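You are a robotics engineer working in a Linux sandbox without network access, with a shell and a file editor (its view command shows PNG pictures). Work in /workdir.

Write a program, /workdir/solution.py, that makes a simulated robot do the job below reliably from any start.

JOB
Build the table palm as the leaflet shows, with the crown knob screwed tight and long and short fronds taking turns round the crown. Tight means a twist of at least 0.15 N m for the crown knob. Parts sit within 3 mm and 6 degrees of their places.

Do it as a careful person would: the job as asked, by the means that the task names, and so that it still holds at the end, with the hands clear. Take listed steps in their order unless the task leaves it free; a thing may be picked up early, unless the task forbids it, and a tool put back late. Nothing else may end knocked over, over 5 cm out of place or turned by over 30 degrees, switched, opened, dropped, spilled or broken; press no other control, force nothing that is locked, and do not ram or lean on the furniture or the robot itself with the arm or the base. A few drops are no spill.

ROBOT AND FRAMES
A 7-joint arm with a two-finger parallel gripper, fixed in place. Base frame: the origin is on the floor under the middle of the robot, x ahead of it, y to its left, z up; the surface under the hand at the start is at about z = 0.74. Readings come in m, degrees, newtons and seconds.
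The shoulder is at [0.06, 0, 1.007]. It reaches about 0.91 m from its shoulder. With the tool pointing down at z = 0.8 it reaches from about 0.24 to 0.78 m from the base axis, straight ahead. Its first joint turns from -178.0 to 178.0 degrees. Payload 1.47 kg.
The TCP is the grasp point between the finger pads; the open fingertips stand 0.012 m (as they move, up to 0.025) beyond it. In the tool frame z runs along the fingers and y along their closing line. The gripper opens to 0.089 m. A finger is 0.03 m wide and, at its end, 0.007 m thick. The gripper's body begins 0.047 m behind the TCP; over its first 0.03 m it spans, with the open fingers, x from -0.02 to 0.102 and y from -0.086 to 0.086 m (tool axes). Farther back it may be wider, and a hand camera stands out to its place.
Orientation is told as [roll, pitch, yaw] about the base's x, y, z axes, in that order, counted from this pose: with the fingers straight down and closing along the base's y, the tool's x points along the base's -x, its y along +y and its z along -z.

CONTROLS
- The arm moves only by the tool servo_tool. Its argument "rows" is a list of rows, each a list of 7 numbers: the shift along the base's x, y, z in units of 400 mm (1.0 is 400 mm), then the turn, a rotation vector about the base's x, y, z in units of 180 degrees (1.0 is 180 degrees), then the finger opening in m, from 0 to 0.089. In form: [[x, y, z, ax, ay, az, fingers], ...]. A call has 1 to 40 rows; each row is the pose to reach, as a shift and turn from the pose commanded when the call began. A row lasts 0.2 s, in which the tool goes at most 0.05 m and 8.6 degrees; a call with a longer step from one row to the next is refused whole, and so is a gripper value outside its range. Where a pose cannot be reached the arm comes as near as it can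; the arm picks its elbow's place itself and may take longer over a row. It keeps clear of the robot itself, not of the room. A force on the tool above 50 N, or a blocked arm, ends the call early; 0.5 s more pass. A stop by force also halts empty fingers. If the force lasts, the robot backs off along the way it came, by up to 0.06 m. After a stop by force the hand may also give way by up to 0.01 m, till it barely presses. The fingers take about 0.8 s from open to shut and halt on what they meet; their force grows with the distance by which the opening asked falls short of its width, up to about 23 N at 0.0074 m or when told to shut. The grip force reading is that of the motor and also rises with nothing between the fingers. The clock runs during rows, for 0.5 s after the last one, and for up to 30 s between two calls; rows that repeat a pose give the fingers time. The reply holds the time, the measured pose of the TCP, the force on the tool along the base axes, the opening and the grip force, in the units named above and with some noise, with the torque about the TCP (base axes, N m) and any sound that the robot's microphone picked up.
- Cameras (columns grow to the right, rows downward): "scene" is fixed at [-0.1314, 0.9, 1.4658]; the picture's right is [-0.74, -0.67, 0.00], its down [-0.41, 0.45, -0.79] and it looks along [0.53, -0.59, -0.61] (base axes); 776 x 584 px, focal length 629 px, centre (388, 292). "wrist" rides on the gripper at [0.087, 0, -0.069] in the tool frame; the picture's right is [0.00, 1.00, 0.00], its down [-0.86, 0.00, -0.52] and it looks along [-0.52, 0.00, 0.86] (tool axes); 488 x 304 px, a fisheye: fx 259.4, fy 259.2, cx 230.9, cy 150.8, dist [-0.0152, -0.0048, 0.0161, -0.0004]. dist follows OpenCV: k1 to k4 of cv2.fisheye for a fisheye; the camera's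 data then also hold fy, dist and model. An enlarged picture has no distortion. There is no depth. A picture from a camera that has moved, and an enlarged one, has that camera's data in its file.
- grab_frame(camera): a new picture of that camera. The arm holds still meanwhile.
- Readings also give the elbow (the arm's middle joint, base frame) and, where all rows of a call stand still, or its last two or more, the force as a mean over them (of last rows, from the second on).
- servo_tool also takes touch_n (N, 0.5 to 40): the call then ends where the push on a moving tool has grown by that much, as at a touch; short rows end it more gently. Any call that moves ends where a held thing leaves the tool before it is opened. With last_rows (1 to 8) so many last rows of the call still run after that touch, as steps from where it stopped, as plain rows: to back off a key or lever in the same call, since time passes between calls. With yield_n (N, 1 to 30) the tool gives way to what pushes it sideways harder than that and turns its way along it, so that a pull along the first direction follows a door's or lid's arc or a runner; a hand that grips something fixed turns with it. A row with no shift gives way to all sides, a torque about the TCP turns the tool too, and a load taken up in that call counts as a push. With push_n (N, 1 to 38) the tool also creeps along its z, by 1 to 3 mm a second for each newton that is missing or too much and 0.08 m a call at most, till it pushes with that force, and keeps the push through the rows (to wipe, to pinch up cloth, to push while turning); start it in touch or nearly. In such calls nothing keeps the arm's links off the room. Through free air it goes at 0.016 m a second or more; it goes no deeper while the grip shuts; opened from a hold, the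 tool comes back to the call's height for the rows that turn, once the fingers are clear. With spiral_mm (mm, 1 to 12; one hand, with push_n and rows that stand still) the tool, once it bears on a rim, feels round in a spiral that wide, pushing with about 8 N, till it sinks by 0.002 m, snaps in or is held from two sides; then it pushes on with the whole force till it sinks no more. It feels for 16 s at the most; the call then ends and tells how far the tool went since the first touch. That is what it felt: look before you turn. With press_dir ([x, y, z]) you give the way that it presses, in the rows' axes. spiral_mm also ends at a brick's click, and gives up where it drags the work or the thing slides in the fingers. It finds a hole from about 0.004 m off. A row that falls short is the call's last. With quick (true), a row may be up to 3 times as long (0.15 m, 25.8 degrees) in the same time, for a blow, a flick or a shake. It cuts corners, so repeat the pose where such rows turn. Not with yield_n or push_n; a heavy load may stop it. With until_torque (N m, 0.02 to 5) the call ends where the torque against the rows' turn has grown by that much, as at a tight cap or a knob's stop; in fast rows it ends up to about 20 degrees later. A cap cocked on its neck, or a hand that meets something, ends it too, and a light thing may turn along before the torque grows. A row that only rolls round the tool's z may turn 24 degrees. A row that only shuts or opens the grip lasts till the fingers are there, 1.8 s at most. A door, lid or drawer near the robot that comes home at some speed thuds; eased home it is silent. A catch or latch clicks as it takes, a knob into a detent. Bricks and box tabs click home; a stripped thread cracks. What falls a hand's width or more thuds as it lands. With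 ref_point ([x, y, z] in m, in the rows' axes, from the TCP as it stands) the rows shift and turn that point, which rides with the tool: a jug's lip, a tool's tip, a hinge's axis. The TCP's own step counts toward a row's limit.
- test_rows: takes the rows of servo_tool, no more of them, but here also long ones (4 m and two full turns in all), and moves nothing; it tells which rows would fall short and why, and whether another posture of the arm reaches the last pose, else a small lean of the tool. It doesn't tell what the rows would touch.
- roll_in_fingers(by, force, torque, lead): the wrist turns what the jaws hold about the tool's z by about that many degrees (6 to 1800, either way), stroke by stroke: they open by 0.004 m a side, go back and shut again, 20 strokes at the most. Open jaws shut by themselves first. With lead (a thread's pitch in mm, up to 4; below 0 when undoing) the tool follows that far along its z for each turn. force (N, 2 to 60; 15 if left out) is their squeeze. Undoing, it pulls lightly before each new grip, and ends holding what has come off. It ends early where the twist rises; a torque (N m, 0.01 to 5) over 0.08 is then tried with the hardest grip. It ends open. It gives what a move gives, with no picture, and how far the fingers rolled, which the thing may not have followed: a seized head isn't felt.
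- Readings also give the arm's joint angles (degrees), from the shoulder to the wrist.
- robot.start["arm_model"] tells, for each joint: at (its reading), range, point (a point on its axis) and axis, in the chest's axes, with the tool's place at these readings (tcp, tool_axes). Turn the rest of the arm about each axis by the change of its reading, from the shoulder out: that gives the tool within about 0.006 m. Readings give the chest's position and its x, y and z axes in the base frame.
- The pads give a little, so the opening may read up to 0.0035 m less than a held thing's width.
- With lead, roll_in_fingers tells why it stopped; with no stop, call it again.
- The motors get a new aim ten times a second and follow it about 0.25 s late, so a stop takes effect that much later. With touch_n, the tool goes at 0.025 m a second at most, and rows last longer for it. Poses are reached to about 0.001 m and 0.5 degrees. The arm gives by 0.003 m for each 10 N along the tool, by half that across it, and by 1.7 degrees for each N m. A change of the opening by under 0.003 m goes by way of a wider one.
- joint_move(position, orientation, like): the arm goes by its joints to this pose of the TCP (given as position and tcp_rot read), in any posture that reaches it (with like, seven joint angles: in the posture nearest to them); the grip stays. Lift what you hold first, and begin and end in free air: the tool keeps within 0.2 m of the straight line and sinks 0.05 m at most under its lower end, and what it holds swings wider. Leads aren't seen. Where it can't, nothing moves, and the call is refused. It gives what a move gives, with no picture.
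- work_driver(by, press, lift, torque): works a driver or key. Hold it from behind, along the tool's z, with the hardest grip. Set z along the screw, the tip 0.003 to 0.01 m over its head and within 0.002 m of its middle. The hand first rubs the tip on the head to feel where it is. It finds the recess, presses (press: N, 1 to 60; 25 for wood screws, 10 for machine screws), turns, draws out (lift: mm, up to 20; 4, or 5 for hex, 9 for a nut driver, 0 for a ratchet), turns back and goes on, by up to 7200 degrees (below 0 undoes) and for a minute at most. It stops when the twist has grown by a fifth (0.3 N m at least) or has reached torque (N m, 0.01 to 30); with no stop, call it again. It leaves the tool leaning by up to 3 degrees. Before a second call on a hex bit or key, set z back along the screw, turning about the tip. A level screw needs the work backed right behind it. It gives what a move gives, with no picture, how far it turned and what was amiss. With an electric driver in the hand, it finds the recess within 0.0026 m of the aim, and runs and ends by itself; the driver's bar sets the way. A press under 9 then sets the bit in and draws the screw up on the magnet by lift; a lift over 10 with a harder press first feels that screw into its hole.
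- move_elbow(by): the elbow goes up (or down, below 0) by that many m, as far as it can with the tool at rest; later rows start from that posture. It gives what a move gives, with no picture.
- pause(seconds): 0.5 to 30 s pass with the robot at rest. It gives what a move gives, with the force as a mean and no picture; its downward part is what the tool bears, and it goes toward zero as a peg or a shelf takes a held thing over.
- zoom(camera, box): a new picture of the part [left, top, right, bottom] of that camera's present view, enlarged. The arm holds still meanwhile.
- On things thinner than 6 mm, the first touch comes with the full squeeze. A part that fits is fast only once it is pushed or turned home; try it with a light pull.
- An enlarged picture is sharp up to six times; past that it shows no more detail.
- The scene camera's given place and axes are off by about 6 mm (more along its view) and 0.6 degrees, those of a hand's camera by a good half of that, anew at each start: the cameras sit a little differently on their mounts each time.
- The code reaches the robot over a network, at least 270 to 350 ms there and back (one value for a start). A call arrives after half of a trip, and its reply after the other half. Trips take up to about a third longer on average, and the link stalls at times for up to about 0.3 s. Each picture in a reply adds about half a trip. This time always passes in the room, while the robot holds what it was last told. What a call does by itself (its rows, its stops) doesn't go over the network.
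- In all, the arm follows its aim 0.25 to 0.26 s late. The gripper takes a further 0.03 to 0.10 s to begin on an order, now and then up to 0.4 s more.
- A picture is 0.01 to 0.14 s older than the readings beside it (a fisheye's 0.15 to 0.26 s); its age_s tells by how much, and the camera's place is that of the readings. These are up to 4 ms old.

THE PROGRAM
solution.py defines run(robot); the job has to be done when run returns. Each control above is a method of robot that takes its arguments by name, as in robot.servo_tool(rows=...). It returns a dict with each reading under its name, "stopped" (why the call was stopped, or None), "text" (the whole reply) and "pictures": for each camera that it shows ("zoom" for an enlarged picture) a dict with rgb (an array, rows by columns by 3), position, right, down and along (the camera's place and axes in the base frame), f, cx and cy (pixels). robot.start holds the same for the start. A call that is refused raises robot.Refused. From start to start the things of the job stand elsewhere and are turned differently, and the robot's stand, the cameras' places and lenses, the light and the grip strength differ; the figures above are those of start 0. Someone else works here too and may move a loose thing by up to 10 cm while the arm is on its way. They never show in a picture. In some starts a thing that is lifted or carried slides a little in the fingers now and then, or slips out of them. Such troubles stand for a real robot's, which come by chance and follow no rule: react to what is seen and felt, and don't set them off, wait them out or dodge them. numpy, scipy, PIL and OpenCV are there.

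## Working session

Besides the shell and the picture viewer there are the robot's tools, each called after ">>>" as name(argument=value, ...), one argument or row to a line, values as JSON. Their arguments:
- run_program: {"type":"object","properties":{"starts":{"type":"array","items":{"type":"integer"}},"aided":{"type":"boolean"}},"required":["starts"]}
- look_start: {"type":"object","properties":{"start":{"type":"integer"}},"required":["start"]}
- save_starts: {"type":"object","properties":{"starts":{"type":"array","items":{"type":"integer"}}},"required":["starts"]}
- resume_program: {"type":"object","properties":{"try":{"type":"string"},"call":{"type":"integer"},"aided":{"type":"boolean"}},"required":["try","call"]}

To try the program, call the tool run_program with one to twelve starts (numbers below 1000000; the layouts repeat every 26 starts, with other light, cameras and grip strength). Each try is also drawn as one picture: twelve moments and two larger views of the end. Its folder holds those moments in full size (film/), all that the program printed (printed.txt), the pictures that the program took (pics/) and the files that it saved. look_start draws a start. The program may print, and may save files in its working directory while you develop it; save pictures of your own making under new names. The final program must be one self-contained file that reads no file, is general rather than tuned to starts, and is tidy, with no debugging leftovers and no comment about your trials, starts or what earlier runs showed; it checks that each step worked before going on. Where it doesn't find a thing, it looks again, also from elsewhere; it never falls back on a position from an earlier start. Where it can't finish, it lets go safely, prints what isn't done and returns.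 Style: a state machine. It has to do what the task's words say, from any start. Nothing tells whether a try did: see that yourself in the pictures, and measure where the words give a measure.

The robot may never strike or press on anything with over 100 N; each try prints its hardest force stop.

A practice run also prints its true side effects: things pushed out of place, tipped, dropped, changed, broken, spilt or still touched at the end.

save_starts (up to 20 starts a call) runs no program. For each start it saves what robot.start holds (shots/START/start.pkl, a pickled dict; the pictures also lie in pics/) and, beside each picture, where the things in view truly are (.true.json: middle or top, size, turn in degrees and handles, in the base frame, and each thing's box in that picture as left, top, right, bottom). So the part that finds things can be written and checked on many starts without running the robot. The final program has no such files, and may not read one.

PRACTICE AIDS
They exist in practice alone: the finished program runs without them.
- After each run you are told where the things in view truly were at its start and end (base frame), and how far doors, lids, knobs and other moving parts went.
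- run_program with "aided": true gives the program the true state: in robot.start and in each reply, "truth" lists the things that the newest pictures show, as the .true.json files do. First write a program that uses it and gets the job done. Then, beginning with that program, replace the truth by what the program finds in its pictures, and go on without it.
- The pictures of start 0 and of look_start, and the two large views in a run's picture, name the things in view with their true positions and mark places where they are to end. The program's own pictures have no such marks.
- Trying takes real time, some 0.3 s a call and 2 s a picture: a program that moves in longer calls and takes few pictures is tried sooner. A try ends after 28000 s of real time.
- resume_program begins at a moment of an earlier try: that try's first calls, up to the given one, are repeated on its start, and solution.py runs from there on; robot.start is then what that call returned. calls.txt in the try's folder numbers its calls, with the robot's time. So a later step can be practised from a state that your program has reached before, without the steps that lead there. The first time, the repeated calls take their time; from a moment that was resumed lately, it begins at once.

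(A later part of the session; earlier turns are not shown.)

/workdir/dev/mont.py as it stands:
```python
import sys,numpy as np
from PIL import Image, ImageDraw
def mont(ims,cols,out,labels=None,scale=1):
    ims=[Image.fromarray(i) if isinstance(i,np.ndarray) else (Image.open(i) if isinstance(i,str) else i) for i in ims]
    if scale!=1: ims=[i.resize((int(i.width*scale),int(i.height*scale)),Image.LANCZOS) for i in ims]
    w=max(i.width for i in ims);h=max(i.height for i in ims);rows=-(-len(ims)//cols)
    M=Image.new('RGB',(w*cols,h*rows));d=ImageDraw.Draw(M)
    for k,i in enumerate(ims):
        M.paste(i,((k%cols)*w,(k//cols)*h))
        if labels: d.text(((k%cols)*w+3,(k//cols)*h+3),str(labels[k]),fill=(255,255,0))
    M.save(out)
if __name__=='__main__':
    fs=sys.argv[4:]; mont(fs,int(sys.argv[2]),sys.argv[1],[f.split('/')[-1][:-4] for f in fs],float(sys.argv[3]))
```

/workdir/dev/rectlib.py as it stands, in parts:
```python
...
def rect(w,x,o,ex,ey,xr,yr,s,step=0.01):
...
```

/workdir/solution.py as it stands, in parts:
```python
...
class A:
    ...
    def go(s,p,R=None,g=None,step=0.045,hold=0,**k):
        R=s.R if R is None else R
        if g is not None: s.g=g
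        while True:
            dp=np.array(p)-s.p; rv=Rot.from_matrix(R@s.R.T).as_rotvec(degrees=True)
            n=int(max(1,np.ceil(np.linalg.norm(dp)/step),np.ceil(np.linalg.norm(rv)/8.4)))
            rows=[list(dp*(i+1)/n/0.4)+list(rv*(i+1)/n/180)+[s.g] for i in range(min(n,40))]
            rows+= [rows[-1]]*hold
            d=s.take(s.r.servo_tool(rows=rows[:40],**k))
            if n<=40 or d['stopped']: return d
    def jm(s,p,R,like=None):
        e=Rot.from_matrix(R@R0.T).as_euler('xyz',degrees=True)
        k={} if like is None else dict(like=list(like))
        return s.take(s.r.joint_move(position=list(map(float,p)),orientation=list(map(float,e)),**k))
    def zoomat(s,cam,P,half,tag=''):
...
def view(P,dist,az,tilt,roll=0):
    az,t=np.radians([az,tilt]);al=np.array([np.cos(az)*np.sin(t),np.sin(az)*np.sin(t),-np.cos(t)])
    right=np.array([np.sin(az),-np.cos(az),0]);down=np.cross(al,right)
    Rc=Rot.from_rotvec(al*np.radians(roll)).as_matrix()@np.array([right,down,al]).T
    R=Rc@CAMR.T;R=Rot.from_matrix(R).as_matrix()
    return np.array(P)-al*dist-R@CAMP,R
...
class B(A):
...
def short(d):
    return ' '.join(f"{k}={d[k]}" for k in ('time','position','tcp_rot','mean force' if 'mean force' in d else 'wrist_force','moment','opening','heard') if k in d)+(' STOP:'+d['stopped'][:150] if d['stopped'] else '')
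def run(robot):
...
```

View /workdir/pics/t.png

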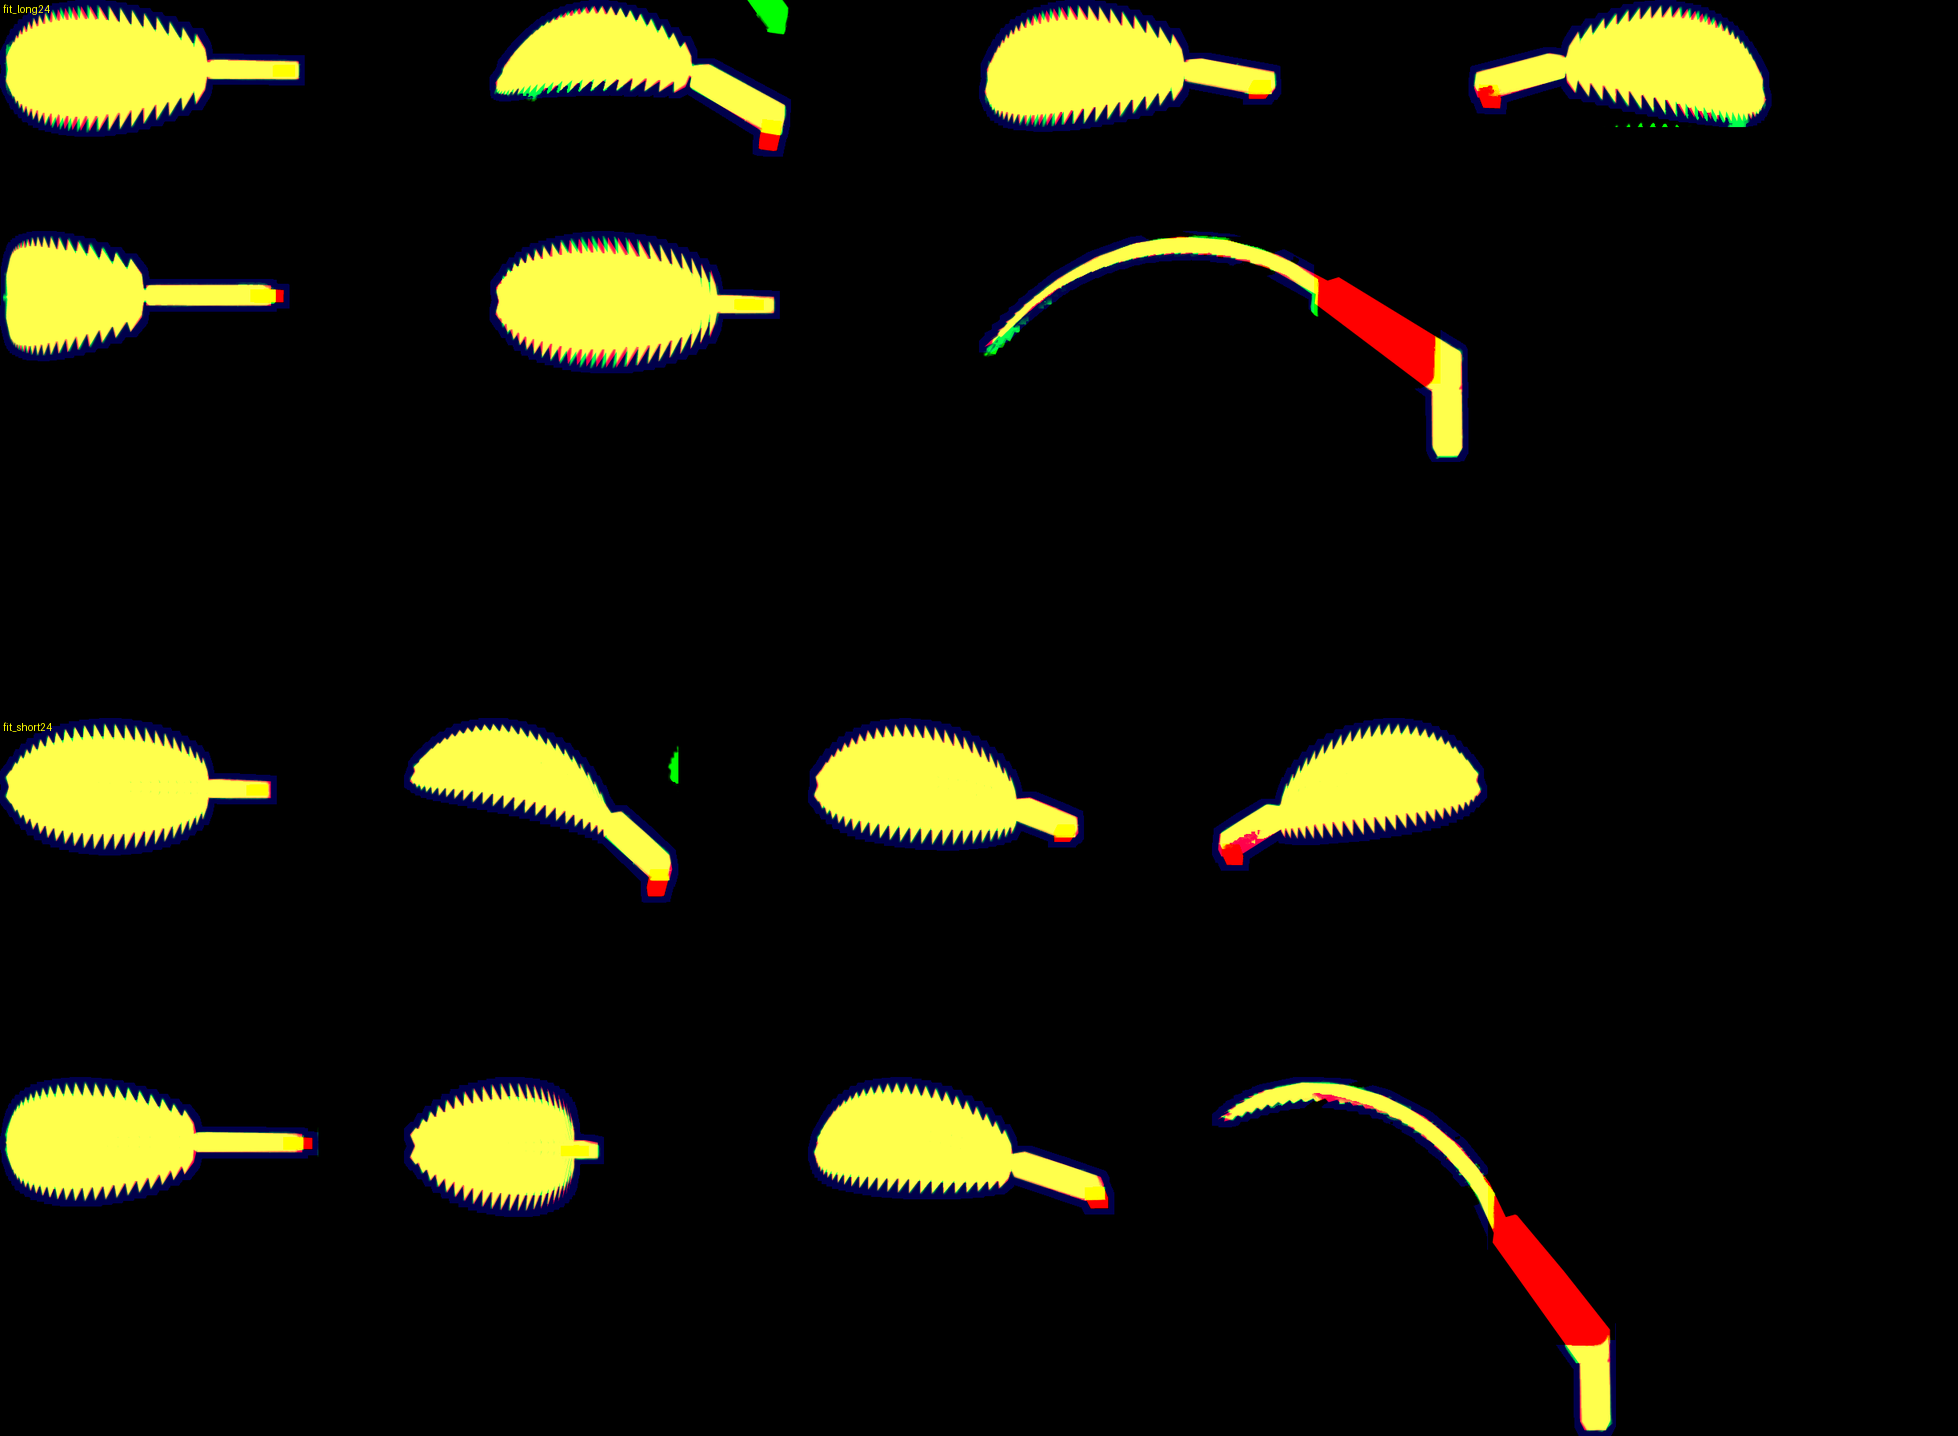

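```bash
cd /workdir; cat > dev/v3.py <<'E'
import sys;sys.path.insert(0,'dev')
from core0 import *
from mont import mont
import json,glob
D=pickle.load(open('runs/009_start9/log.pkl','rb'))
for e in D['log'][::2]: print(e['tag'][:6],e['p'].round(2),e['q'].round())
print(D['start']['arm_model']); print({k:v for k,v in D['start'].items() if k not in('pictures','truth','arm_model','text')})
print({k:v for k,v in D['start']['pictures']['wrist'].items() if k!='rgb'})
for s in range(13):
    T=json.load(open(glob.glob(f'shots/{s}/pics/*scene.true.json')[0]));T=T['things'] if isinstance(T,dict) else T
    print(s,[(t['name'][:9],t['centre'][2],t['tilt']) for t in T if 'frond' not in t['name'] and t['tilt']>1],[(t['name'][0],t['centre'][2],t['tilt']) for t in T if 'frond' in t['name'] and t['tilt']!=3])
L=pickle.load(open('runs/003_start0/log.pkl','rb'));print([(i,e['tag'],e['opening']) for i,e in enumerate(L)])
E
python dev/v3.py
```

```text
survey [0.31 0.25 1.07] [ 44. -34.   1. 134.   0.  68.  -0.]
survey [0.38 0.48 1.04] [ 47.  -4.   9. 130.   3.  11.  -2.]
survey [0.54 0.18 1.05] [ 26.  -9.  -5. 120.  -2.  48.   2.]
survey [ 0.5  -0.32  1.04] [ -4. -13. -32. 134. -18.  19.  14.]
survey [ 0.38 -0.15  1.07] [ -1. -36. -18. 134. -13.  70.  11.]
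scene [ 0.38 -0.15  1.07] [ -1. -36. -18. 134. -13.  70.  11.]
pot [0.69 0.19 1.01] [18. 23. -2. 85.  1. 56. -1.]
pot [0.66 0.14 1.  ] [21. 20. -6. 89. -8. 60. 72.]
pot [0.62 0.17 1.  ] [ 20.   0.  -3. 125.   0.  20.   0.]
short  [0.26 0.2  0.9 ] [ 68. -40.   3. 170. -51.  52.  65.]
long f [ 0.34 -0.26  0.92] [-52. -31.  12. 163.  15.  22. -11.]
long f [ 0.28 -0.3   0.9 ] [-54. -23. -15. 159.  56.  37. -62.]
trunk  [0.58 0.38 0.9 ] [ 36.  22.  -1. 124.  -2. -12.   2.]
slotte [0.36 0.37 0.92] [ 49.  -0.   2. 128.   0.  45.  -0.]
{'at': [85.02, -18.31, -52.28, 119.13, -15.07, 72.89, -141.31], 'range': [[-175.0, 175.0], [-116.0, 118.0], [-175.0, 175.0], [-3.0, 181.0], [-175.0, 175.0], [-95.0, 178.0], [-175.0, 175.0]], 'point': [[0.06, 0.0, 0.0], [0.06, 0.0, 0.0], [0.052, -0.0917, 0.2782], [0.096, -0.065, 0.2883], [0.3812, 0.1378, 0.259], [0.3812, 0.1378, 0.259], [0.4405, 0.1854, 0.162]], 'axis': [[0.0, 0.0, 1.0], [-0.9962, 0.0868, 0.0], [-0.0273, -0.313, 0.9493], [-0.5442, 0.8013, 0.2486], [0.7457, 0.5978, -0.2943], [-0.6255, 0.7802, 0.0001], [-0.0002, -0.0001, -1.0]], 'slides': [False, False, False, False, False, False, False], 'tcp': [0.4405, 0.1854, 0.0122], 'tool_axes': [[-1.0, -0.0004, 0.0002], [-0.0004, 1.0, -0.0001], [-0.0002, -0.0001, -1.0]]}
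{'stopped': None, 'time': 0.0, 'position': [0.4405, 0.1856, 1.0193], 'tcp_rot': [0.0, 0.0, 0.0], 'wrist_force': [-0.6, -0.1, 0.0], 'moment': [0.0, 0.01, 0.02], 'opening': 0.0888, 'grasp_force': 0.1, 'joint angles': [85.0, -18.3, -52.3, 119.1, -15.1, 72.9, -141.3], 'elbow': [0.0947, -0.061, 1.2954], 'chest position': [-0.0, 0.0001, 1.0069], 'chest axes': [[1.0, 0.0004, 0.0], [-0.0004, 1.0, 0.0], [0.0, 0.0, 1.0]]}
{'position': array([0.353 , 0.1853, 1.0886]), 'right': array([-0.0005,  1.    , -0.0005]), 'down': array([0.8559, 0.0006, 0.5172]), 'along': array([ 0.5172, -0.0001, -0.8559]), 'f': 259.4, 'cx': 230.9, 'cy': 150.8, 'fy': 259.2, 'dist': array([-0.0152, -0.0048,  0.0161, -0.0004]), 'model': 'fisheye', 'age_s': 0.211}
0 [('slotted c', 0.757, 14)] [('s', 0.75, 70), ('l', 0.768, 160), ('s', 0.752, 74)]
1 [] [('l', 0.757, 13), ('l', 0.757, 13)]
2 [] [('l', 0.768, 162), ('s', 0.754, 76), ('l', 0.761, 9)]
3 [] [('s', 0.749, 67)]
4 [] [('s', 0.757, 82), ('l', 0.757, 13), ('s', 0.749, 67)]
5 [] [('l', 0.761, 9), ('l', 0.761, 9), ('l', 0.761, 9)]
6 [] [('l', 0.761, 9), ('s', 0.749, 67), ('s', 0.749, 67), ('l', 0.761, 9), ('l', 0.768, 160)]
7 [] [('s', 0.749, 67), ('l', 0.761, 9), ('s', 0.749, 67)]
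8 [('slotted c', 0.755, 10)] [('l', 0.757, 13), ('l', 0.757, 13), ('s', 0.749, 67)]
9 [] [('s', 0.75, 70), ('l', 0.769, 2), ('l', 0.768, 160)]
10 [] [('l', 0.768, 162), ('s', 0.742, 56), ('l', 0.757, 13)]
11 [('slotted c', 0.755, 10)] [('l', 0.757, 13), ('l', 0.761, 9), ('s', 0.749, 67), ('l', 0.757, 13), ('s', 0.75, 70), ('l', 0.761, 9)]
12 [('trunk foo', 0.758, 13)] [('l', 0.757, 13), ('l', 0.757, 13), ('s', 0.75, 70)]
[(0, '', 0.0888), (1, '', 0.0888), (2, '', 0.0345), (3, '', 0.0345), (4, '', 0.007), (5, '', 0.007), (6, '', 0.0887), (7, '', 0.0887), (8, '', 0.0887), (9, '', 0.0354), (10, '', 0.0354), (11, '', 0.0354), (12, '', 0.0089), (13, '', 0.0089), (14, '', 0.0089)]
```

```bash
cd /workdir; cat > dev/v3.py <<'E'
import sys;sys.path.insert(0,'dev')
from core0 import *
from rectlib import rect
from mont import mont
L=pickle.load(open('runs/003_start0/log.pkl','rb'))
ims=[]
for i in range(15):
    e=L[i];w=e['pic'];al=e['R'].T@np.array(w['along']);print(i,al.round(2),round(w['f']))
for i in (4,2,0):
    e=L[i];w=e['pic'];al=e['R'].T@np.array(w['along'])
    ex=e['R'][:,1] if abs(al[0])>abs(al[1]) else e['R'][:,0]
    ims.append(rect(w,None,e['p'],ex,-e['R'][:,2],(-0.1,0.1),(-0.035,0.17),0.00033))
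mont(ims,3,'pics/t.png')
E
python dev/v3.py
```

```text
0 [ 0.03 -0.98  0.19] 1707
1 [ 0.03 -0.98  0.19] 3698
2 [ 0.03 -0.98  0.19] 1707
3 [ 0.03 -0.98  0.19] 3698
4 [ 0.03 -0.98  0.19] 1707
5 [ 0.03 -0.98  0.19] 3698
6 [0.98 0.03 0.18] 1707
7 [0.98 0.03 0.18] 3674
8 [-0.52 -0.    0.86] 433
9 [0.98 0.03 0.18] 1707
10 [0.98 0.03 0.18] 3674
11 [-0.52 -0.    0.86] 433
12 [0.98 0.03 0.18] 1707
13 [0.98 0.03 0.18] 3674
14 [-0.52 -0.    0.86] 433
```

View /workdir/pics/t.png

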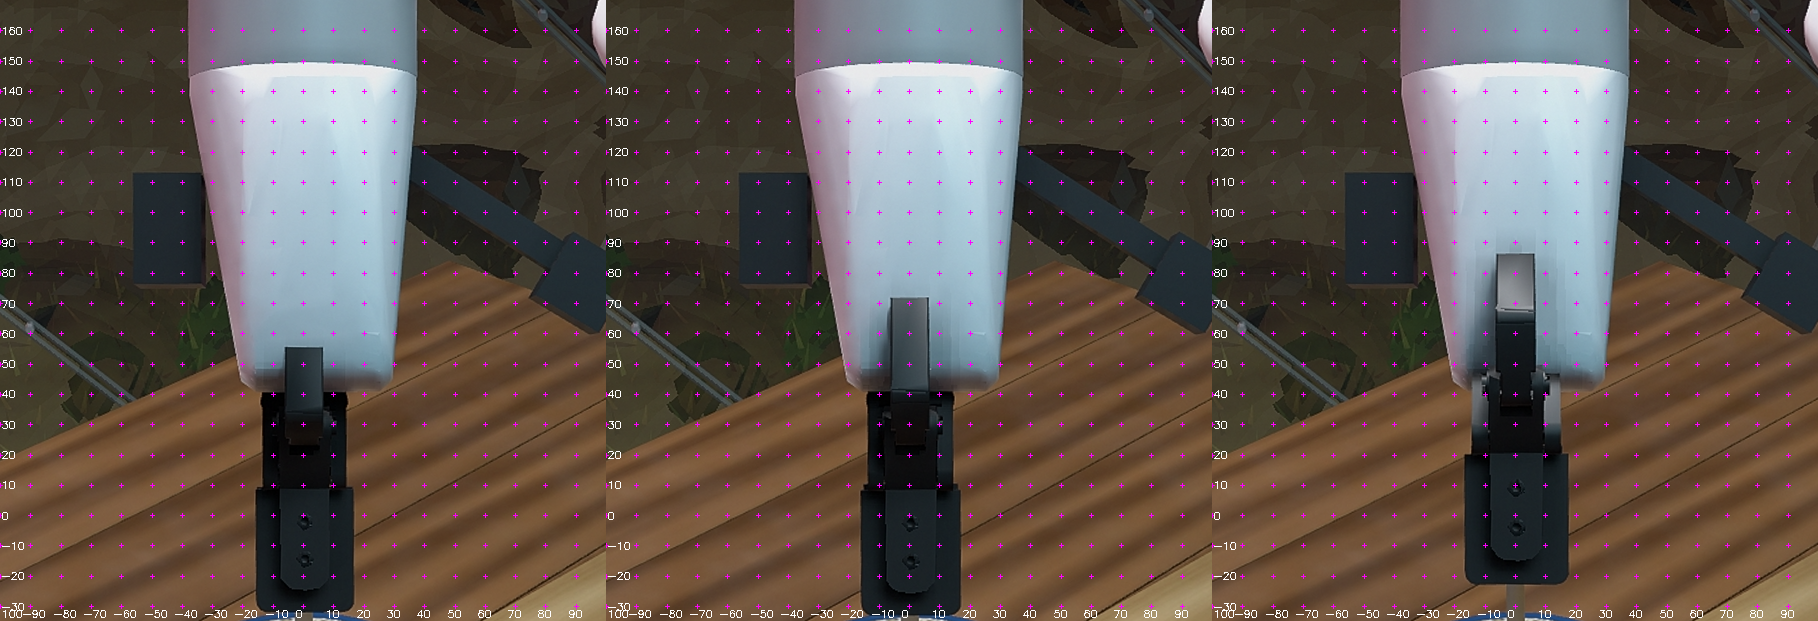

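```bash
cd /workdir; sed -i 's/for i in (4,2,0)/for i in (12,9,6)/; s/;print(i,al.round(2),round(w\[.f.\]))//' dev/v3.py; sed -i "s/e\['p'\],ex/e['p']+e['R'][:,2]*0.005,ex/" dev/v3.py; python dev/v3.py
```

```text
(no output)
```

View /workdir/pics/t.png

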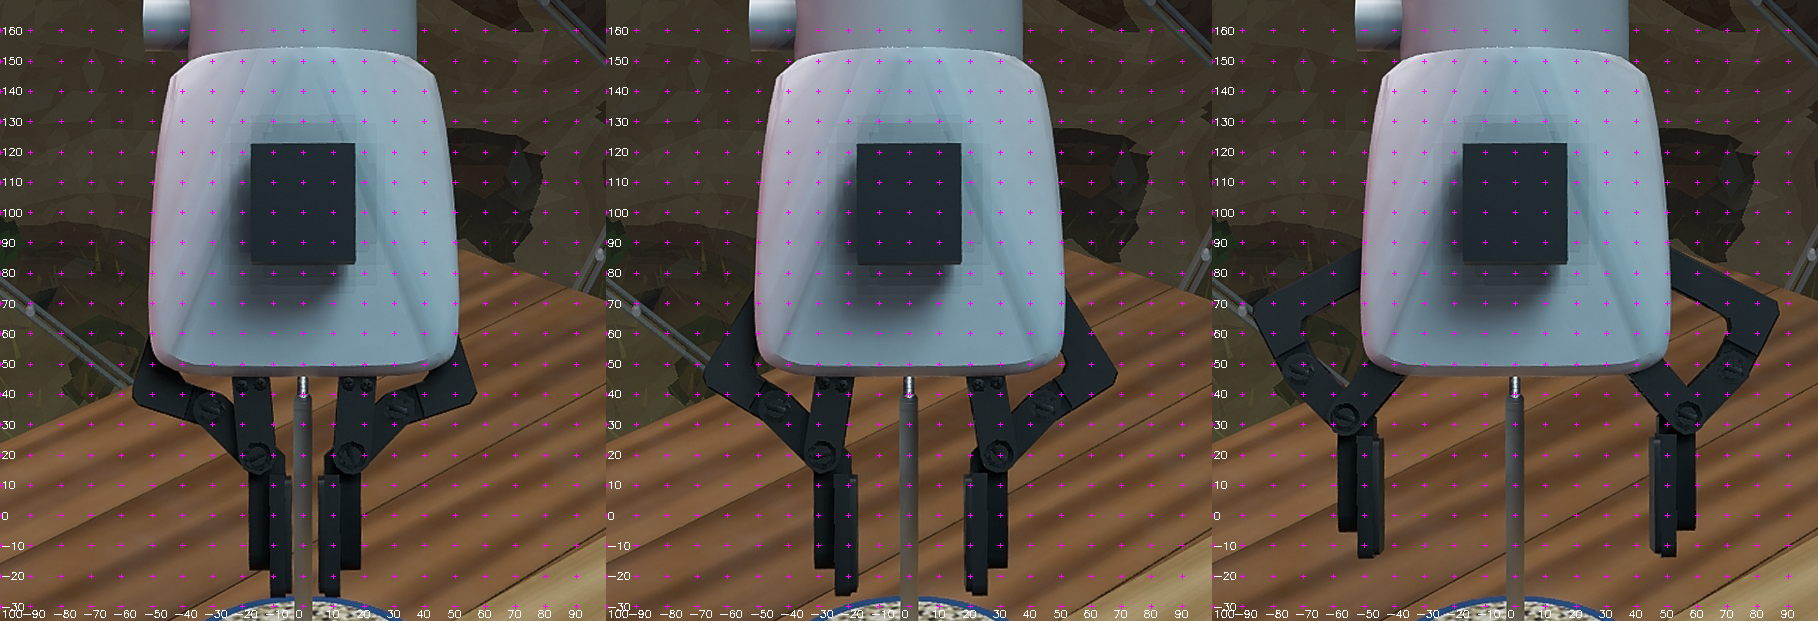

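```bash
mkdir -p /workdir/src; cd /workdir; cat > src/a_core.py <<'E'
"""Builds the table palm: trunk, coconut ring, crown, knob, then the long and the short fronds.

Lengths are in metres and angles in degrees. A pose is a 4 x 4 matrix in the base frame.
"""
import itertools

import cv2
import numpy as np
from scipy import ndimage
from scipy.optimize import least_squares
from scipy.spatial import cKDTree
from scipy.spatial.transform import Rotation


class Trouble(Exception):
    """A step did not work; the state machine looks again and retries."""


# ---------------------------------------------------------------- poses

X, Y, Z = np.eye(3)
TOOL_DOWN = np.diag([-1.0, 1.0, -1.0])


def unit(v):
    v = np.asarray(v, float)
    return v / np.maximum(np.linalg.norm(v, axis=-1, keepdims=True), 1e-12)


def heading(azimuth, rise=0.0):
    a, r = np.radians([azimuth, rise])
    return np.array([np.cos(a) * np.cos(r), np.sin(a) * np.cos(r), np.sin(r)])


def azimuth_of(v):
    return np.degrees(np.arctan2(v[1], v[0]))


def wrap(angle):
    return (angle + 180.0) % 360.0 - 180.0


def angle_between(a, b):
    return np.degrees(np.arccos(np.clip(unit(a) @ unit(b), -1, 1)))


def pose(rotation=None, place=(0, 0, 0)):
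    T = np.eye(4)
    if rotation is not None:
        T[:3, :3] = rotation
    T[:3, 3] = place
    return T


def spin(rotvec):
    return cv2.Rodrigues(np.radians(np.asarray(rotvec, float)))[0]


def rotvec_of(rotation):
    return Rotation.from_matrix(rotation).as_rotvec(degrees=True)


def frame(z, x):
    """The rotation with this z axis whose x axis is nearest to x."""
    z = unit(z)
    x = unit(x - z * (x @ z))
    return np.column_stack([x, np.cross(z, x), z])


def inverse(T):
    return pose(T[:3, :3].T, -T[:3, :3].T @ T[:3, 3])


def apply(T, points):
    return np.asarray(points) @ T[:3, :3].T + T[:3, 3]


def shifted(T, by):
    return pose(T[:3, :3], T[:3, 3] + by)


def gap(A, B):
    """The distance and the angle between two poses."""
    cosine = (np.trace(A[:3, :3].T @ B[:3, :3]) - 1) / 2
    return np.linalg.norm(A[:3, 3] - B[:3, 3]), np.degrees(np.arccos(np.clip(cosine, -1, 1)))


def blend(A, B, share):
    turn = spin(share * rotvec_of(B[:3, :3] @ A[:3, :3].T))
    return pose(turn @ A[:3, :3], A[:3, 3] + share * (B[:3, 3] - A[:3, 3]))


def circle(radius, z=0.0, count=48):
    a = np.linspace(0, 2 * np.pi, count, endpoint=False)
    return np.column_stack([radius * np.cos(a), radius * np.sin(a), np.full(count, z)])


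def grid(xs, ys, zs):
    return np.stack(np.meshgrid(xs, ys, zs, indexing="ij"), -1).reshape(-1, 3).astype(float)


# ---------------------------------------------------------------- the arm and the hand

CAMERA = pose(frame(np.array([-0.5171, 0, 0.8559]), Y), [0.0867, 0, -0.0691])
WIDE_OPEN = 0.089


def finger_tip(opening):
    """How far the fingertips stand beyond the TCP."""
    return np.interp(opening, [0, 0.02, 0.036, 0.055, 0.075, 0.089], [0.025, 0.0247, 0.0236, 0.021, 0.0165, 0.012])


def hand_boxes(opening):
    """The hand as boxes in the tool frame: their lower corners and their upper corners."""
    h, tip = opening / 2, finger_tip(opening)
    finger = [(0.015, h, h + 0.007, tip - 0.039, tip),
              (0.008, h + 0.007, h + 0.014, tip - 0.040, tip - 0.007),
              (0.014, h + 0.004, h + 0.018, tip - 0.072, tip - 0.039),
              (0.009, h + 0.018, h + 0.028, tip - 0.072, tip - 0.046),
              (0.009, h + 0.028, h + 0.040, tip - 0.080, tip - 0.055),
              (0.007, 0.040, 0.054 + 0.375 * opening, -0.085, tip - 0.060)]
    body = [(-0.022, 0.031, 0.051, -0.078, -0.047), (-0.030, 0.035, 0.051, -0.115, -0.078),
            (-0.040, 0.040, 0.052, -0.200, -0.115), (-0.057, -0.030, 0.017, -0.120, -0.079),
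            (0.035, 0.080, 0.008, -0.125, -0.084), (0.074, 0.103, 0.016, -0.098, -0.060)]
    boxes = [((-x, y0, z0), (x, y1, z1)) for x, a, b, z0, z1 in finger for y0, y1 in ((a, b), (-b, -a))]
    boxes += [((x0, -y, z0), (x1, y, z1)) for x0, x1, y, z0, z1 in body]
    return np.array(boxes).transpose(1, 0, 2)


def hand_corners(opening):
    low, high = hand_boxes(opening)
    return low[:, None] + grid((0, 1), (0, 1), (0, 1)) * (high - low)[:, None]


class Kinematics:
    """The arm's joints, as the robot describes them at the start."""

    def __init__(self, start):
        model = start["arm_model"]
        chest = pose(np.array(start["chest axes"]).T, start["chest position"])
        self.zero = np.array(model["at"])
        self.low, self.high = np.array(model["range"]).T + [[4], [-4]]
        self.points = apply(chest, model["point"])
        self.axes = unit(np.array(model["axis"]) @ chest[:3, :3].T)
        self.home = chest @ pose(np.array(model["tool_axes"]).T, model["tcp"])
        self.home[:3, :3] = frame(self.home[:3, 2], self.home[:3, 0])
        self.shoulder = self.points[1]

    def forward(self, joints):
        """The tool's pose, and a point on each joint's axis with that axis."""
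        R, t = np.eye(3), np.zeros(3)
        points, axes = np.empty((7, 3)), np.empty((7, 3))
        for i, change in enumerate(joints - self.zero):
            points[i], axes[i] = R @ self.points[i] + t, R @ self.axes[i]
            R = R @ spin(self.axes[i] * change)
            t = points[i] - R @ self.points[i]
        return pose(R, t) @ self.home, points, axes

    def solve(self, goal, seed, relax=0.0):
        """Joints near the seed that reach the goal, or None. relax draws the elbow upright."""
        joints = np.array(seed, float)
        for count in range(40):
            T, points, axes = self.forward(joints)
            turn = cv2.Rodrigues(goal[:3, :3] @ T[:3, :3].T)[0].ravel()
            error = np.r_[goal[:3, 3] - T[:3, 3], 0.3 * turn]
            pull = relax if count < 10 else 0.0
            if not pull and np.linalg.norm(error) < 2e-4:
                return joints
            J = np.vstack([np.cross(axes, T[:3, 3] - points).T, 0.3 * axes.T])
            wish = -pull * np.radians(joints) * [0, 0, 1, 0, 0.3, 0, 0]
            step = np.degrees(wish + J.T @ np.linalg.solve(J @ J.T + 1e-4 * np.eye(6), error - J @ wish))
            joints += step * min(1.0, 25 / max(np.abs(step).max(), 1e-9))
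            joints[:6] = np.clip(joints[:6], self.low[:6], self.high[:6])
        return None

    def posture(self, goal):
        """A natural posture for the goal, elbow up and the wrist within its range, or None."""
        bearing = azimuth_of(goal[:3, 3] - self.shoulder)
        for swing in (0, 35, -35):
            seed = np.array([bearing - swing, 0, swing, 120, 0, 60, 0.0])
            level = self.forward(seed)[0]
            seed[6] = azimuth_of(level[:3, :3].T @ frame(level[:3, 2], goal[:3, 0])[:, 0])
            joints = self.solve(goal, seed, relax=0.0 if swing else 0.4)
            if joints is None:
                return None
            joints[6] = wrap(joints[6])
            if self.low[6] < joints[6] < self.high[6]:
                return joints
        return None

    def links(self, joints):
        """Centres of balls that cover the arm from the elbow to the wrist."""
        points = self.forward(joints)[1]
        return np.vstack([np.linspace(points[3], points[4], 7), np.linspace(points[4], points[6], 3)[1:]])


class Obstacles:
    """Points to keep clear of, each with a margin of its own, over a flat table."""
    LINK_RADIUS = 0.058

    def __init__(self, clouds, table):
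        self.points = np.vstack([points for points, _ in clouds])
        self.margins = np.concatenate([np.full(len(points), margin) for points, margin in clouds])
        self.tree = cKDTree(self.points)
        self.table = table

    def hand(self, tool, opening):
        low, high = hand_boxes(opening)
        clear = apply(tool, hand_corners(opening))[..., 2].min() - self.table
        local = apply(inverse(tool), self.points)
        near = ((local > low.min(0) - 0.05) & (local < high.max(0) + 0.05)).all(1)
        if near.any():
            beyond = np.maximum(low[:, None] - local[near], local[near] - high[:, None])
            distance = np.linalg.norm(np.maximum(beyond, 0), axis=2) + np.minimum(beyond.max(2), 0)
            clear = min(clear, (distance.min(0) - self.margins[near]).min())
        return min(clear, 0.04)

    def cloud(self, points, radius=0.0):
        distance, nearest = self.tree.query(points, distance_upper_bound=radius + 0.06)
        distance -= np.append(self.margins, 0)[nearest]
        return min(distance.min(), points[:, 2].min() - self.table) - radius

    def hides(self, eye, target, radius):
        """The share of a ball round the target that things between it and the eye cover."""
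        depth = np.linalg.norm(target - eye)
        local = (self.points - eye) @ frame(target - eye, X + 0.1 * Y)
        local = local[(local[:, 2] > 0.02) & (local[:, 2] < depth - 0.035)]
        seen = local[:, :2] * depth / local[:, 2:]
        cells = np.floor(seen[np.linalg.norm(seen, axis=1) < radius] / radius * 3)
        return len(np.unique(cells, axis=0)) / 32
E
cat > src/e_arm.py <<'E'


# ---------------------------------------------------------------- moving and looking

class Arm:
    """Moves the robot, keeps track of its commanded pose and takes its pictures."""
    ROW_SHIFT, ROW_TURN = 0.045, 8.2

    def __init__(self, robot):
        self.robot = robot
        self.joints_model = Kinematics(robot.start)
        self.lens = robot.start["pictures"]["wrist"]
        self.camera = CameraSetup()
        self.read(robot.start)
        self.aim = self.tool.copy()
        self.opening = WIDE_OPEN
        self.load = None

    def read(self, reply):
        self.reply = reply
        self.tool = pose(Rotation.from_euler("xyz", reply["tcp_rot"], degrees=True).as_matrix() @ TOOL_DOWN,
                         reply["position"])
        self.joints = np.array(reply["joint angles"], float)
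        self.width = reply["opening"]
        self.force = np.array(reply.get("mean force", reply["wrist_force"]), float)
        return reply

    def command(self, name, **arguments):
        """Calls a control that moves the tool in its own way."""
        try:
            self.read(getattr(self.robot, name)(**arguments))
        except self.robot.Refused as refusal:
            raise Trouble(f"{name} was refused: {refusal}")
        self.aim = self.tool.copy()
        return self.reply

    def follow(self, poses, opening=None, **options):
        """Runs the tool through the poses, a row each. Returns why it stopped early, or None."""
        if opening is not None:
            self.opening = float(np.clip(opening, 0, WIDE_OPEN))
        for first in range(0, len(poses), 40):
            part = poses[first:first + 40]
            rows = [[*((T[:3, 3] - self.aim[:3, 3]) / 0.4), *(rotvec_of(T[:3, :3] @ self.aim[:3, :3].T) / 180),
                     self.opening] for T in part]
            stopped = self.command("servo_tool", rows=np.round(rows, 6).tolist(), **options)["stopped"]
            if stopped:
                return stopped
            distance, angle = gap(self.tool, part[-1])
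            if "push_n" in options or "yield_n" in options or distance > 0.008 or angle > 4:
                continue
            if np.linalg.norm(self.force) > 2.5:
                self.aim = part[-1].copy()
            elif distance < 0.0016 and angle < 0.8:
                self.aim = blend(part[-1], self.tool, 0.3)
        return None

    def line(self, goal, step=ROW_SHIFT, rest=0, **options):
        """A straight move. Returns why it stopped early, or None."""
        distance, angle = gap(self.aim, goal)
        count = int(max(distance / step, angle / self.ROW_TURN)) + 1
        return self.follow([blend(self.aim, goal, (i + 1) / count) for i in range(count)] + [goal] * rest, **options)

    def settle(self, goal):
        for _ in range(2):
            distance, angle = gap(self.tool, goal)
            if distance < 0.0006 and angle < 0.35:
                break
            self.line(goal, rest=1)

    def grip(self, opening):
        self.follow([self.aim] * 2, opening)

    def clearance(self, obstacles, tool, joints=None):
        """The least distance of the hand, its load and the arm from the obstacles."""
        clear = obstacles.hand(tool, self.width)
        if self.load is not None:
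            clear = min(clear, obstacles.cloud(apply(tool, self.load)))
        if joints is not None:
            clear = min(clear, obstacles.cloud(self.joints_model.links(joints), obstacles.LINK_RADIUS))
        return clear

    def raised(self, tool, joints, height):
        """Joints that lift the tool to this height, drawing it in where the reach ends."""
        if tool[2, 3] >= height:
            return joints
        inward = unit((self.joints_model.shoulder - tool[:3, 3]) * [1, 1, 0])
        for draw in (0, 0.04, 0.09, 0.15):
            found = self.joints_model.solve(shifted(tool, Z * (height - tool[2, 3]) + inward * draw), joints)
            if found is not None:
                return found
        return None

    def rows_along(self, corners):
        """Joints and poses along straight lines in joint space, as far apart as rows may be."""
        path, last = [], self.aim
        for a, b in zip(corners, corners[1:]):
            done = 0.0
            while done < 1 and np.abs(b - a).max() > 1e-6:
                share = min(1 - done, 14 / np.abs(b - a).max())
                while True:
                    joints = a + (done + share) * (b - a)
                    tool = self.joints_model.forward(joints)[0]
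                    distance, angle = gap(last, tool)
                    excess = max(distance / self.ROW_SHIFT, angle / self.ROW_TURN)
                    if excess <= 1:
                        break
                    share *= 0.97 / excess
                path.append((joints, tool))
                done, last = done + share + 1e-9, tool
        return path

    def route(self, goal, posture, obstacles):
        """The lowest way to the goal that keeps clear of the obstacles, or None."""
        now = self.joints_model.solve(self.aim, self.joints)
        if now is None:
            now = self.joints
        ends = [(T, self.clearance(obstacles, T)) for T in (self.aim, goal)]

        def is_clear(joints, tool):
            need = min([0.025] + [clear - 0.002 + 0.15 * gap(T, tool)[0] for T, clear in ends])
            return self.clearance(obstacles, tool, joints) >= need

        for height in (0, 0.87, 0.93, 1.0, 1.07, 1.13, 1.2):
            corners = [now, self.raised(self.aim, now, height), self.raised(goal, posture, height), posture]
            if any(corner is None for corner in corners):
                continue
            path = self.rows_along(corners)
            halves = [((a[0] + b[0]) / 2, blend(a[1], b[1], 0.5)) for a, b in zip(path, path[1:])]
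            if all(is_clear(*point) for point in path + halves):
                return [tool for _, tool in path] + [goal]
        return None

    def travel(self, goal, obstacles):
        """Goes to the goal round the obstacles. Returns False where it finds no way."""
        posture = self.joints_model.posture(goal)
        if posture is None:
            return False
        for attempt in range(3):
            path = self.route(goal, posture, obstacles)
            if path is None:
                return False
            stopped = self.follow(path)
            if self.load is not None and self.width < 0.003:
                raise Trouble("the part has left the fingers")
            distance, angle = gap(self.tool, goal)
            if distance < 0.004 and angle < 2:
                return True
            if stopped and np.linalg.norm(self.force) > 8:
                self.line(shifted(self.aim, 0.03 * unit(self.force)))
                raise Trouble("the hand met something on its way")
            if attempt < 2:
                self.change_posture(attempt)
        return False

    def change_posture(self, thoroughly):
        """Frees an arm that has run into the end of a joint."""
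        posture = self.joints_model.posture(self.tool)
        if thoroughly and posture is not None and self.tool[2, 3] > 1.1:
            angles = Rotation.from_matrix(self.tool[:3, :3] @ TOOL_DOWN).as_euler("xyz", degrees=True)
            self.command("joint_move", position=self.tool[:3, 3].tolist(), orientation=angles.tolist(),
                         like=posture.tolist())
        else:
            self.command("move_elbow", by=0.15)

    def pixel(self, tool, target):
        """Where the target lies in the fisheye picture, and how far away."""
        ray = apply(inverse(tool @ CAMERA), target)
        off_axis = np.arctan2(np.hypot(*ray[:2]), ray[2])
        return self.lens["f"] * off_axis * unit(ray[:2]) + [self.lens["cx"], self.lens["cy"]], np.linalg.norm(ray)

    def shoot(self, target, radius):
        """An enlarged wrist picture of a ball round the target."""
        self.follow([self.aim])
        centre, distance = self.pixel(self.tool, target)
        size = np.array(self.lens["rgb"].shape[1::-1])
        half = max(self.lens["f"] * np.arctan2(radius, distance), 30)
        centre = np.clip(centre, [half, 12], size - [half, 12])
        reach = np.minimum(half, np.minimum(centre, size - centre))
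        try:
            reply = self.robot.zoom(camera="wrist", box=np.r_[centre - reach, centre + reach].round().astype(int).tolist())
        except self.robot.Refused as refusal:
            raise Trouble(f"zoom was refused: {refusal}")
        return View(reply["pictures"]["zoom"], self.camera, self.tool, self.width)

    def eye_pose(self, target, eye, side, bearing=17.0):
        """The tool pose with the camera at the eye, on this side of the hand, and the target clear of the fingers."""
        out, ray = heading(side), target - eye
        pitch = np.degrees(np.arctan2(ray @ out, -ray[2])) + bearing
        rotation = frame(heading(side, pitch - 90), out)
        return pose(rotation, eye - rotation @ CAMERA[:3, 3])

    def look(self, target, radius, obstacles, distance=0.3, slant=20, apart=(), sides=None, margin=0.5):
        """Goes to the nearest pose with a free view of the target and takes a picture.

        The line of sight leans by the slant and differs clearly from those of the views in apart.
        """
        own = hand_corners(self.width)[:12].reshape(-1, 3)
        own = unit((own if self.load is None else np.vstack([own, self.load])) - CAMERA[:3, 3])
        size = np.array(self.lens["rgb"].shape[1::-1])
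        outward = azimuth_of(target - self.joints_model.shoulder)
        if sides is None:
            sides = [azimuth_of(self.aim[:3, 0])] + [outward + turn for turn in range(-135, 136, 45)]
        options = []
        for around, (further, lean) in itertools.product(range(0, 360, 30), ((0, 1), (0.1, 1), (0.05, 1.6))):
            direction = heading(outward + around, 90 - slant * lean)
            spread = min([angle_between(direction, view.eye - target) for view in apart] + [90])
            if spread < 1.3 * slant:
                continue
            eye = target + (distance + further) * direction
            hidden = obstacles.hides(eye, target, radius * margin)
            for side in sides:
                tool = self.eye_pose(target, eye, side)
                spot, _ = self.pixel(tool, target)
                ray = unit(apply(inverse(tool), target) - CAMERA[:3, 3])
                free = np.arccos((own @ ray).max()) * (distance + further) / (radius * margin)
                if free < 1 or (spot < 25).any() or (spot > size - 25).any():
                    continue
                shift, turn = gap(self.aim, tool)
                twist = abs(wrap(side - outward))
                options.append((max(shift / 0.045, turn / 8) + twist / 40 + 60 * hidden + 30 * further + 3 * lean, tool))
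        options.sort(key=lambda option: option[0])
        moves = 0
        for _, tool in options:
            if self.clearance(obstacles, tool) < 0.02 or self.joints_model.posture(tool) is None:
                continue
            if self.travel(tool, obstacles):
                return self.shoot(target, radius)
            moves += 1
            if moves > 4:
                break
        raise Trouble("no place to look from")
E
cat > src/b_view.py <<'E'


# ---------------------------------------------------------------- pictures

class CameraSetup:
    """How the wrist camera really sits on its mount, and the gains that take out its colour cast."""

    def __init__(self):
        self.mount = np.eye(4)
        self.gains = np.ones(3, np.float32)
        self.offsets = []

    def place(self, picture, tool):
        """The pose of an enlarged picture in the frame that the tool's readings are given in."""
        self.offsets.append(np.array(picture["position"]) - apply(tool, CAMERA[:3, 3]))
        return pose(frame(np.array(picture["along"]), np.array(picture["right"])), picture["position"])


class View:
    """An undistorted picture with the pose of its camera and of the hand."""

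    def __init__(self, picture, camera, tool, opening):
        self.raw = np.asarray(picture["rgb"])[..., :3]
        self.size = self.raw.shape[1::-1]
        self.focal = picture["f"]
        self.centre = np.array([picture["cx"], picture["cy"]]) - 0.5
        self.camera, self.tool, self.opening = camera, tool.copy(), opening
        self.told = camera.place(picture, tool)
        self.update()

    def update(self):
        """Takes on the camera's present calibration."""
        told = shifted(self.told, -np.median(self.camera.offsets, axis=0))
        body = pose(self.tool[:3, :3] @ CAMERA[:3, :3], told[:3, 3])
        self.pose = body @ self.camera.mount @ inverse(body) @ told
        self.eye = self.pose[:3, 3]
        self.cache = {}

    def cached(self, name, make):
        if name not in self.cache:
            self.cache[name] = make()
        return self.cache[name]

    def project(self, points):
        local = (np.asarray(points) - self.eye) @ self.pose[:3, :3]
        return local[..., :2] / np.maximum(local[..., 2:], 0.005) * self.focal + self.centre

    def rays(self, pixels):
        flat = (np.asarray(pixels, float) - self.centre) / self.focal
        return unit(np.concatenate([flat, np.ones(flat.shape[:-1] + (1,))], -1) @ self.pose[:3, :3].T)

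    def on_level(self, pixels, z):
        rays = self.rays(pixels)
        return self.eye + rays * (z - self.eye[2]) / np.minimum(rays[..., 2:], -1e-3)

    def plan(self, image, corner, step, size):
        """The image as it falls on a level plane: columns run along x from the corner, rows along y."""
        lens = np.array([[self.focal, 0, self.centre[0]], [0, self.focal, self.centre[1]], [0, 0, 1]])
        warp = lens @ self.pose[:3, :3].T @ np.column_stack([step * X, step * Y, np.array(corner) - self.eye])
        return cv2.warpPerspective(image, warp, tuple(size), flags=cv2.WARP_INVERSE_MAP | cv2.INTER_LINEAR)

    def sample(self, image, pixels):
        flat = np.float32(pixels).reshape(1, -1, 2)
        parts = [cv2.remap(image, flat[:, i:i + 30000], None, cv2.INTER_LINEAR)[0] for i in range(0, flat.shape[1], 30000)]
        return np.concatenate(parts).reshape(np.shape(pixels)[:-1] + image.shape[2:])

    def draw(self, hulls, grow=0):
        """A mask of what these convex bodies cover."""
        mask = np.zeros(self.size[::-1], np.uint8)
        for hull in hulls:
            if ((hull - self.eye) @ self.pose[:3, 2]).max() > 0.01:
                cv2.fillConvexPoly(mask, cv2.convexHull(self.project(hull).clip(-9999, 9999).round().astype(np.int32)), 1)
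        return cv2.dilate(mask, np.ones((2 * grow + 1,) * 2, np.uint8)) > 0

    @property
    def rgb(self):
        return self.cached("rgb", lambda: cv2.GaussianBlur(self.raw.astype(np.float32), (0, 0), 0.6) * self.camera.gains)

    @property
    def free(self):
        """1 where the hand is not in the way."""
        return self.cached("free", lambda: np.float32(~self.draw(apply(self.tool, hand_corners(self.opening)[:16]), 3)))

    @property
    def tint(self):
        """Green against red and green against blue, as logarithms."""
        def make():
            red, green, blue = cv2.split(np.log(self.rgb + 6))
            return green - red, green - blue
        return self.cached("tint", make)
E
cat > dev/build.py <<'E'
import sys,glob
parts=sorted(glob.glob('/workdir/src/[a-z]_*.py'))
s=''.join(open(p).read() for p in parts)
open('/workdir/dev/sol.py','w').write(s)
for extra in sys.argv[1:]: s+='\n\n'+open(extra).read()
open('/workdir/solution.py','w').write(s)
compile(s,'solution.py','exec');print(len(s.split('\n')),'lines')
E
python dev/build.py; cat > dev/t1.py <<'E'
import sys;sys.path.insert(0,'dev')
from sol import *
import pickle,time
np.set_printoptions(precision=3,suppress=True,linewidth=200)
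D=pickle.load(open('runs/009_start9/log.pkl','rb'))
K=Kinematics(D['start'])
for e in D['log'][::3]:
    T=pose(e['R'],e['p']);t=time.time();q=K.posture(T);print(np.round(gap(K.forward(e['q'])[0],T),4),e['q'].round(),None if q is None else q.round(),round(time.time()-t,4))
print(CAMERA)
E
python dev/t1.py
```

```text
552 lines
[0.001 0.078] [ 44. -34.   1. 134.   0.  68.  -0.] [ 45. -34.   0. 134.  -0.  68.   0.] 0.0049
[0.    0.087] [ 30.  -8.  -4. 134.  -0.  11.   0.] [ 26.  -8.  -0. 134.   1.  11.  -1.] 0.0043
[0.001 0.108] [ -4. -13. -32. 134. -18.  19.  14.] [-36. -11.   0. 134.  -0.  18.   0.] 0.0042
[0.    0.079] [ -1. -36. -18. 134. -13.  70.  11.] [-26. -34.  -0. 134.   0.  69.  -1.] 0.0043
[0.001 0.044] [18. 23. -2. 85.  1. 56. -1.] [16. 23.  0. 85.  0. 56. -0.] 0.0041
[0.001 0.033] [ 16.  -8.  -0. 149.  -4. -11.   4.] [ 18.  -8.  -1. 149.  -0. -11.   0.] 0.0042
[0.    0.049] [ 68. -40.   3. 170. -51.  52.  65.] [ 54. -42.  16. 172. -42.  46.  58.] 0.0041
[0.    0.035] [-27. -23.  10. 159. -58.  38.  63.] [-30. -23.  13. 159. -57.  37.  62.] 0.0042
[0.    0.097] [ 36.  22.  -1. 124.  -2. -12.   2.] [ 36.  22.   0. 125.   0. -12.  -0.] 0.0042
[[ 0.    -0.856 -0.517  0.087]
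 [ 1.     0.     0.     0.   ]
 [ 0.    -0.517  0.856 -0.069]
 [ 0.     0.     0.     1.   ]]
```

```bash
cd /workdir; cat > dev/t2.py <<'E'
import sys;sys.path.insert(0,'dev')
from sol import *
np.set_printoptions(precision=3,suppress=True,linewidth=200)
rng=np.random.default_rng(0)
P=np.vstack([circle(r,0,12) for r in (0.02,0.04,0.055)])
def sim(views):
    Ts=[Arm.eye_pose(None,np.zeros(3),d*heading(az,90-sl),side,b)@CAMERA for side,az,sl,d,b in views]
    def res(x,obs,Tn):
        M=pose(spin(x[3:6]),x[:3]/1000);Q=[]
        for T,o in zip(Tn,obs):
            W=T@M;r=o@W[:3,:3].T;Q.append((W[:3,3]+r*(x[6]/1000-W[2,3])/r[:,2:])[:,:2])
        Q=np.array(Q);m=Q.mean(0);return ((Q-m)/m.std(0).mean()*30).ravel()
    out=[]
    for k in range(40):
        obs=[unit(apply(inverse(T),P+np.c_[rng.normal(0,5e-5,(len(P),2)),np.zeros(len(P))])) for T in Ts]
        Tn=[shifted(T,rng.normal(0,1.3e-4,3)) for T in Ts]
        out.append(least_squares(res,np.zeros(7),args=(obs,Tn)).x)
    print(np.std(out,0),' low',[round((T@inverse(CAMERA))[2,3],2) for T in Ts])
sim([(0,0,15,.33,17),(70,90,20,.33,17),(-70,-90,20,.33,17),(0,180,18,.33,17),(0,0,3,.33,17)])
sim([(0,0,14,.33,17),(0,70,30,.35,17),(0,-70,30,.35,17),(80,80,25,.33,25),(-80,-80,10,.45,10),(0,180,22,.33,17)])
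sim([(0,0,14,.31,17),(0,80,32,.33,17),(0,-80,32,.33,17),(90,90,25,.3,25),(90,180,25,.5,10),(-90,-90,10,.5,10),(-90,180,30,.3,10),(0,180,25,.3,17)])
sim([(0,0,14,.31,17),(0,80,35,.33,17),(0,-80,35,.33,17),(0,180,30,.3,12),(90,180,25,.5,17),(90,90,28,.3,28),(-90,-90,28,.3,28),(-90,180,25,.5,17)])
sim([(0,0,14,.31,17),(0,80,35,.33,17),(0,-80,35,.33,17),(0,180,30,.3,12),(90,180,25,.5,17),(90,90,28,.3,28)])
sim([(0,0,14,.31,17),(0,80,35,.33,17),(0,-80,35,.33,17),(0,180,30,.3,12),(100,200,30,.48,17),(100,100,28,.3,28),(100,280,20,.3,17),(0,180,15,.5,10)])
E
python dev/t2.py
```

```text
[0.45  0.357 2.305 0.047 0.114 0.237 0.329]  low [np.float64(0.25), np.float64(0.24), np.float64(0.24), np.float64(0.21), np.float64(0.24)]
[0.412 0.526 0.306 0.084 0.066 0.029 0.228]  low [np.float64(0.25), np.float64(0.23), np.float64(0.23), np.float64(0.23), np.float64(0.37), np.float64(0.2)]
[0.264 0.235 0.261 0.041 0.037 0.021 0.213]  low [np.float64(0.23), np.float64(0.2), np.float64(0.2), np.float64(0.2), np.float64(0.37), np.float64(0.42), np.float64(0.18), np.float64(0.16)]
[0.173 0.249 0.291 0.038 0.025 0.02  0.242]  low [np.float64(0.23), np.float64(0.19), np.float64(0.19), np.float64(0.15), np.float64(0.36), np.float64(0.2), np.float64(0.2), np.float64(0.36)]
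[0.224 0.365 0.251 0.06  0.033 0.03  0.224]  low [np.float64(0.23), np.float64(0.19), np.float64(0.19), np.float64(0.15), np.float64(0.36), np.float64(0.2)]
[0.207 0.222 0.273 0.034 0.032 0.023 0.203]  low [np.float64(0.23), np.float64(0.19), np.float64(0.19), np.float64(0.15), np.float64(0.32), np.float64(0.2), np.float64(0.17), np.float64(0.38)]
```

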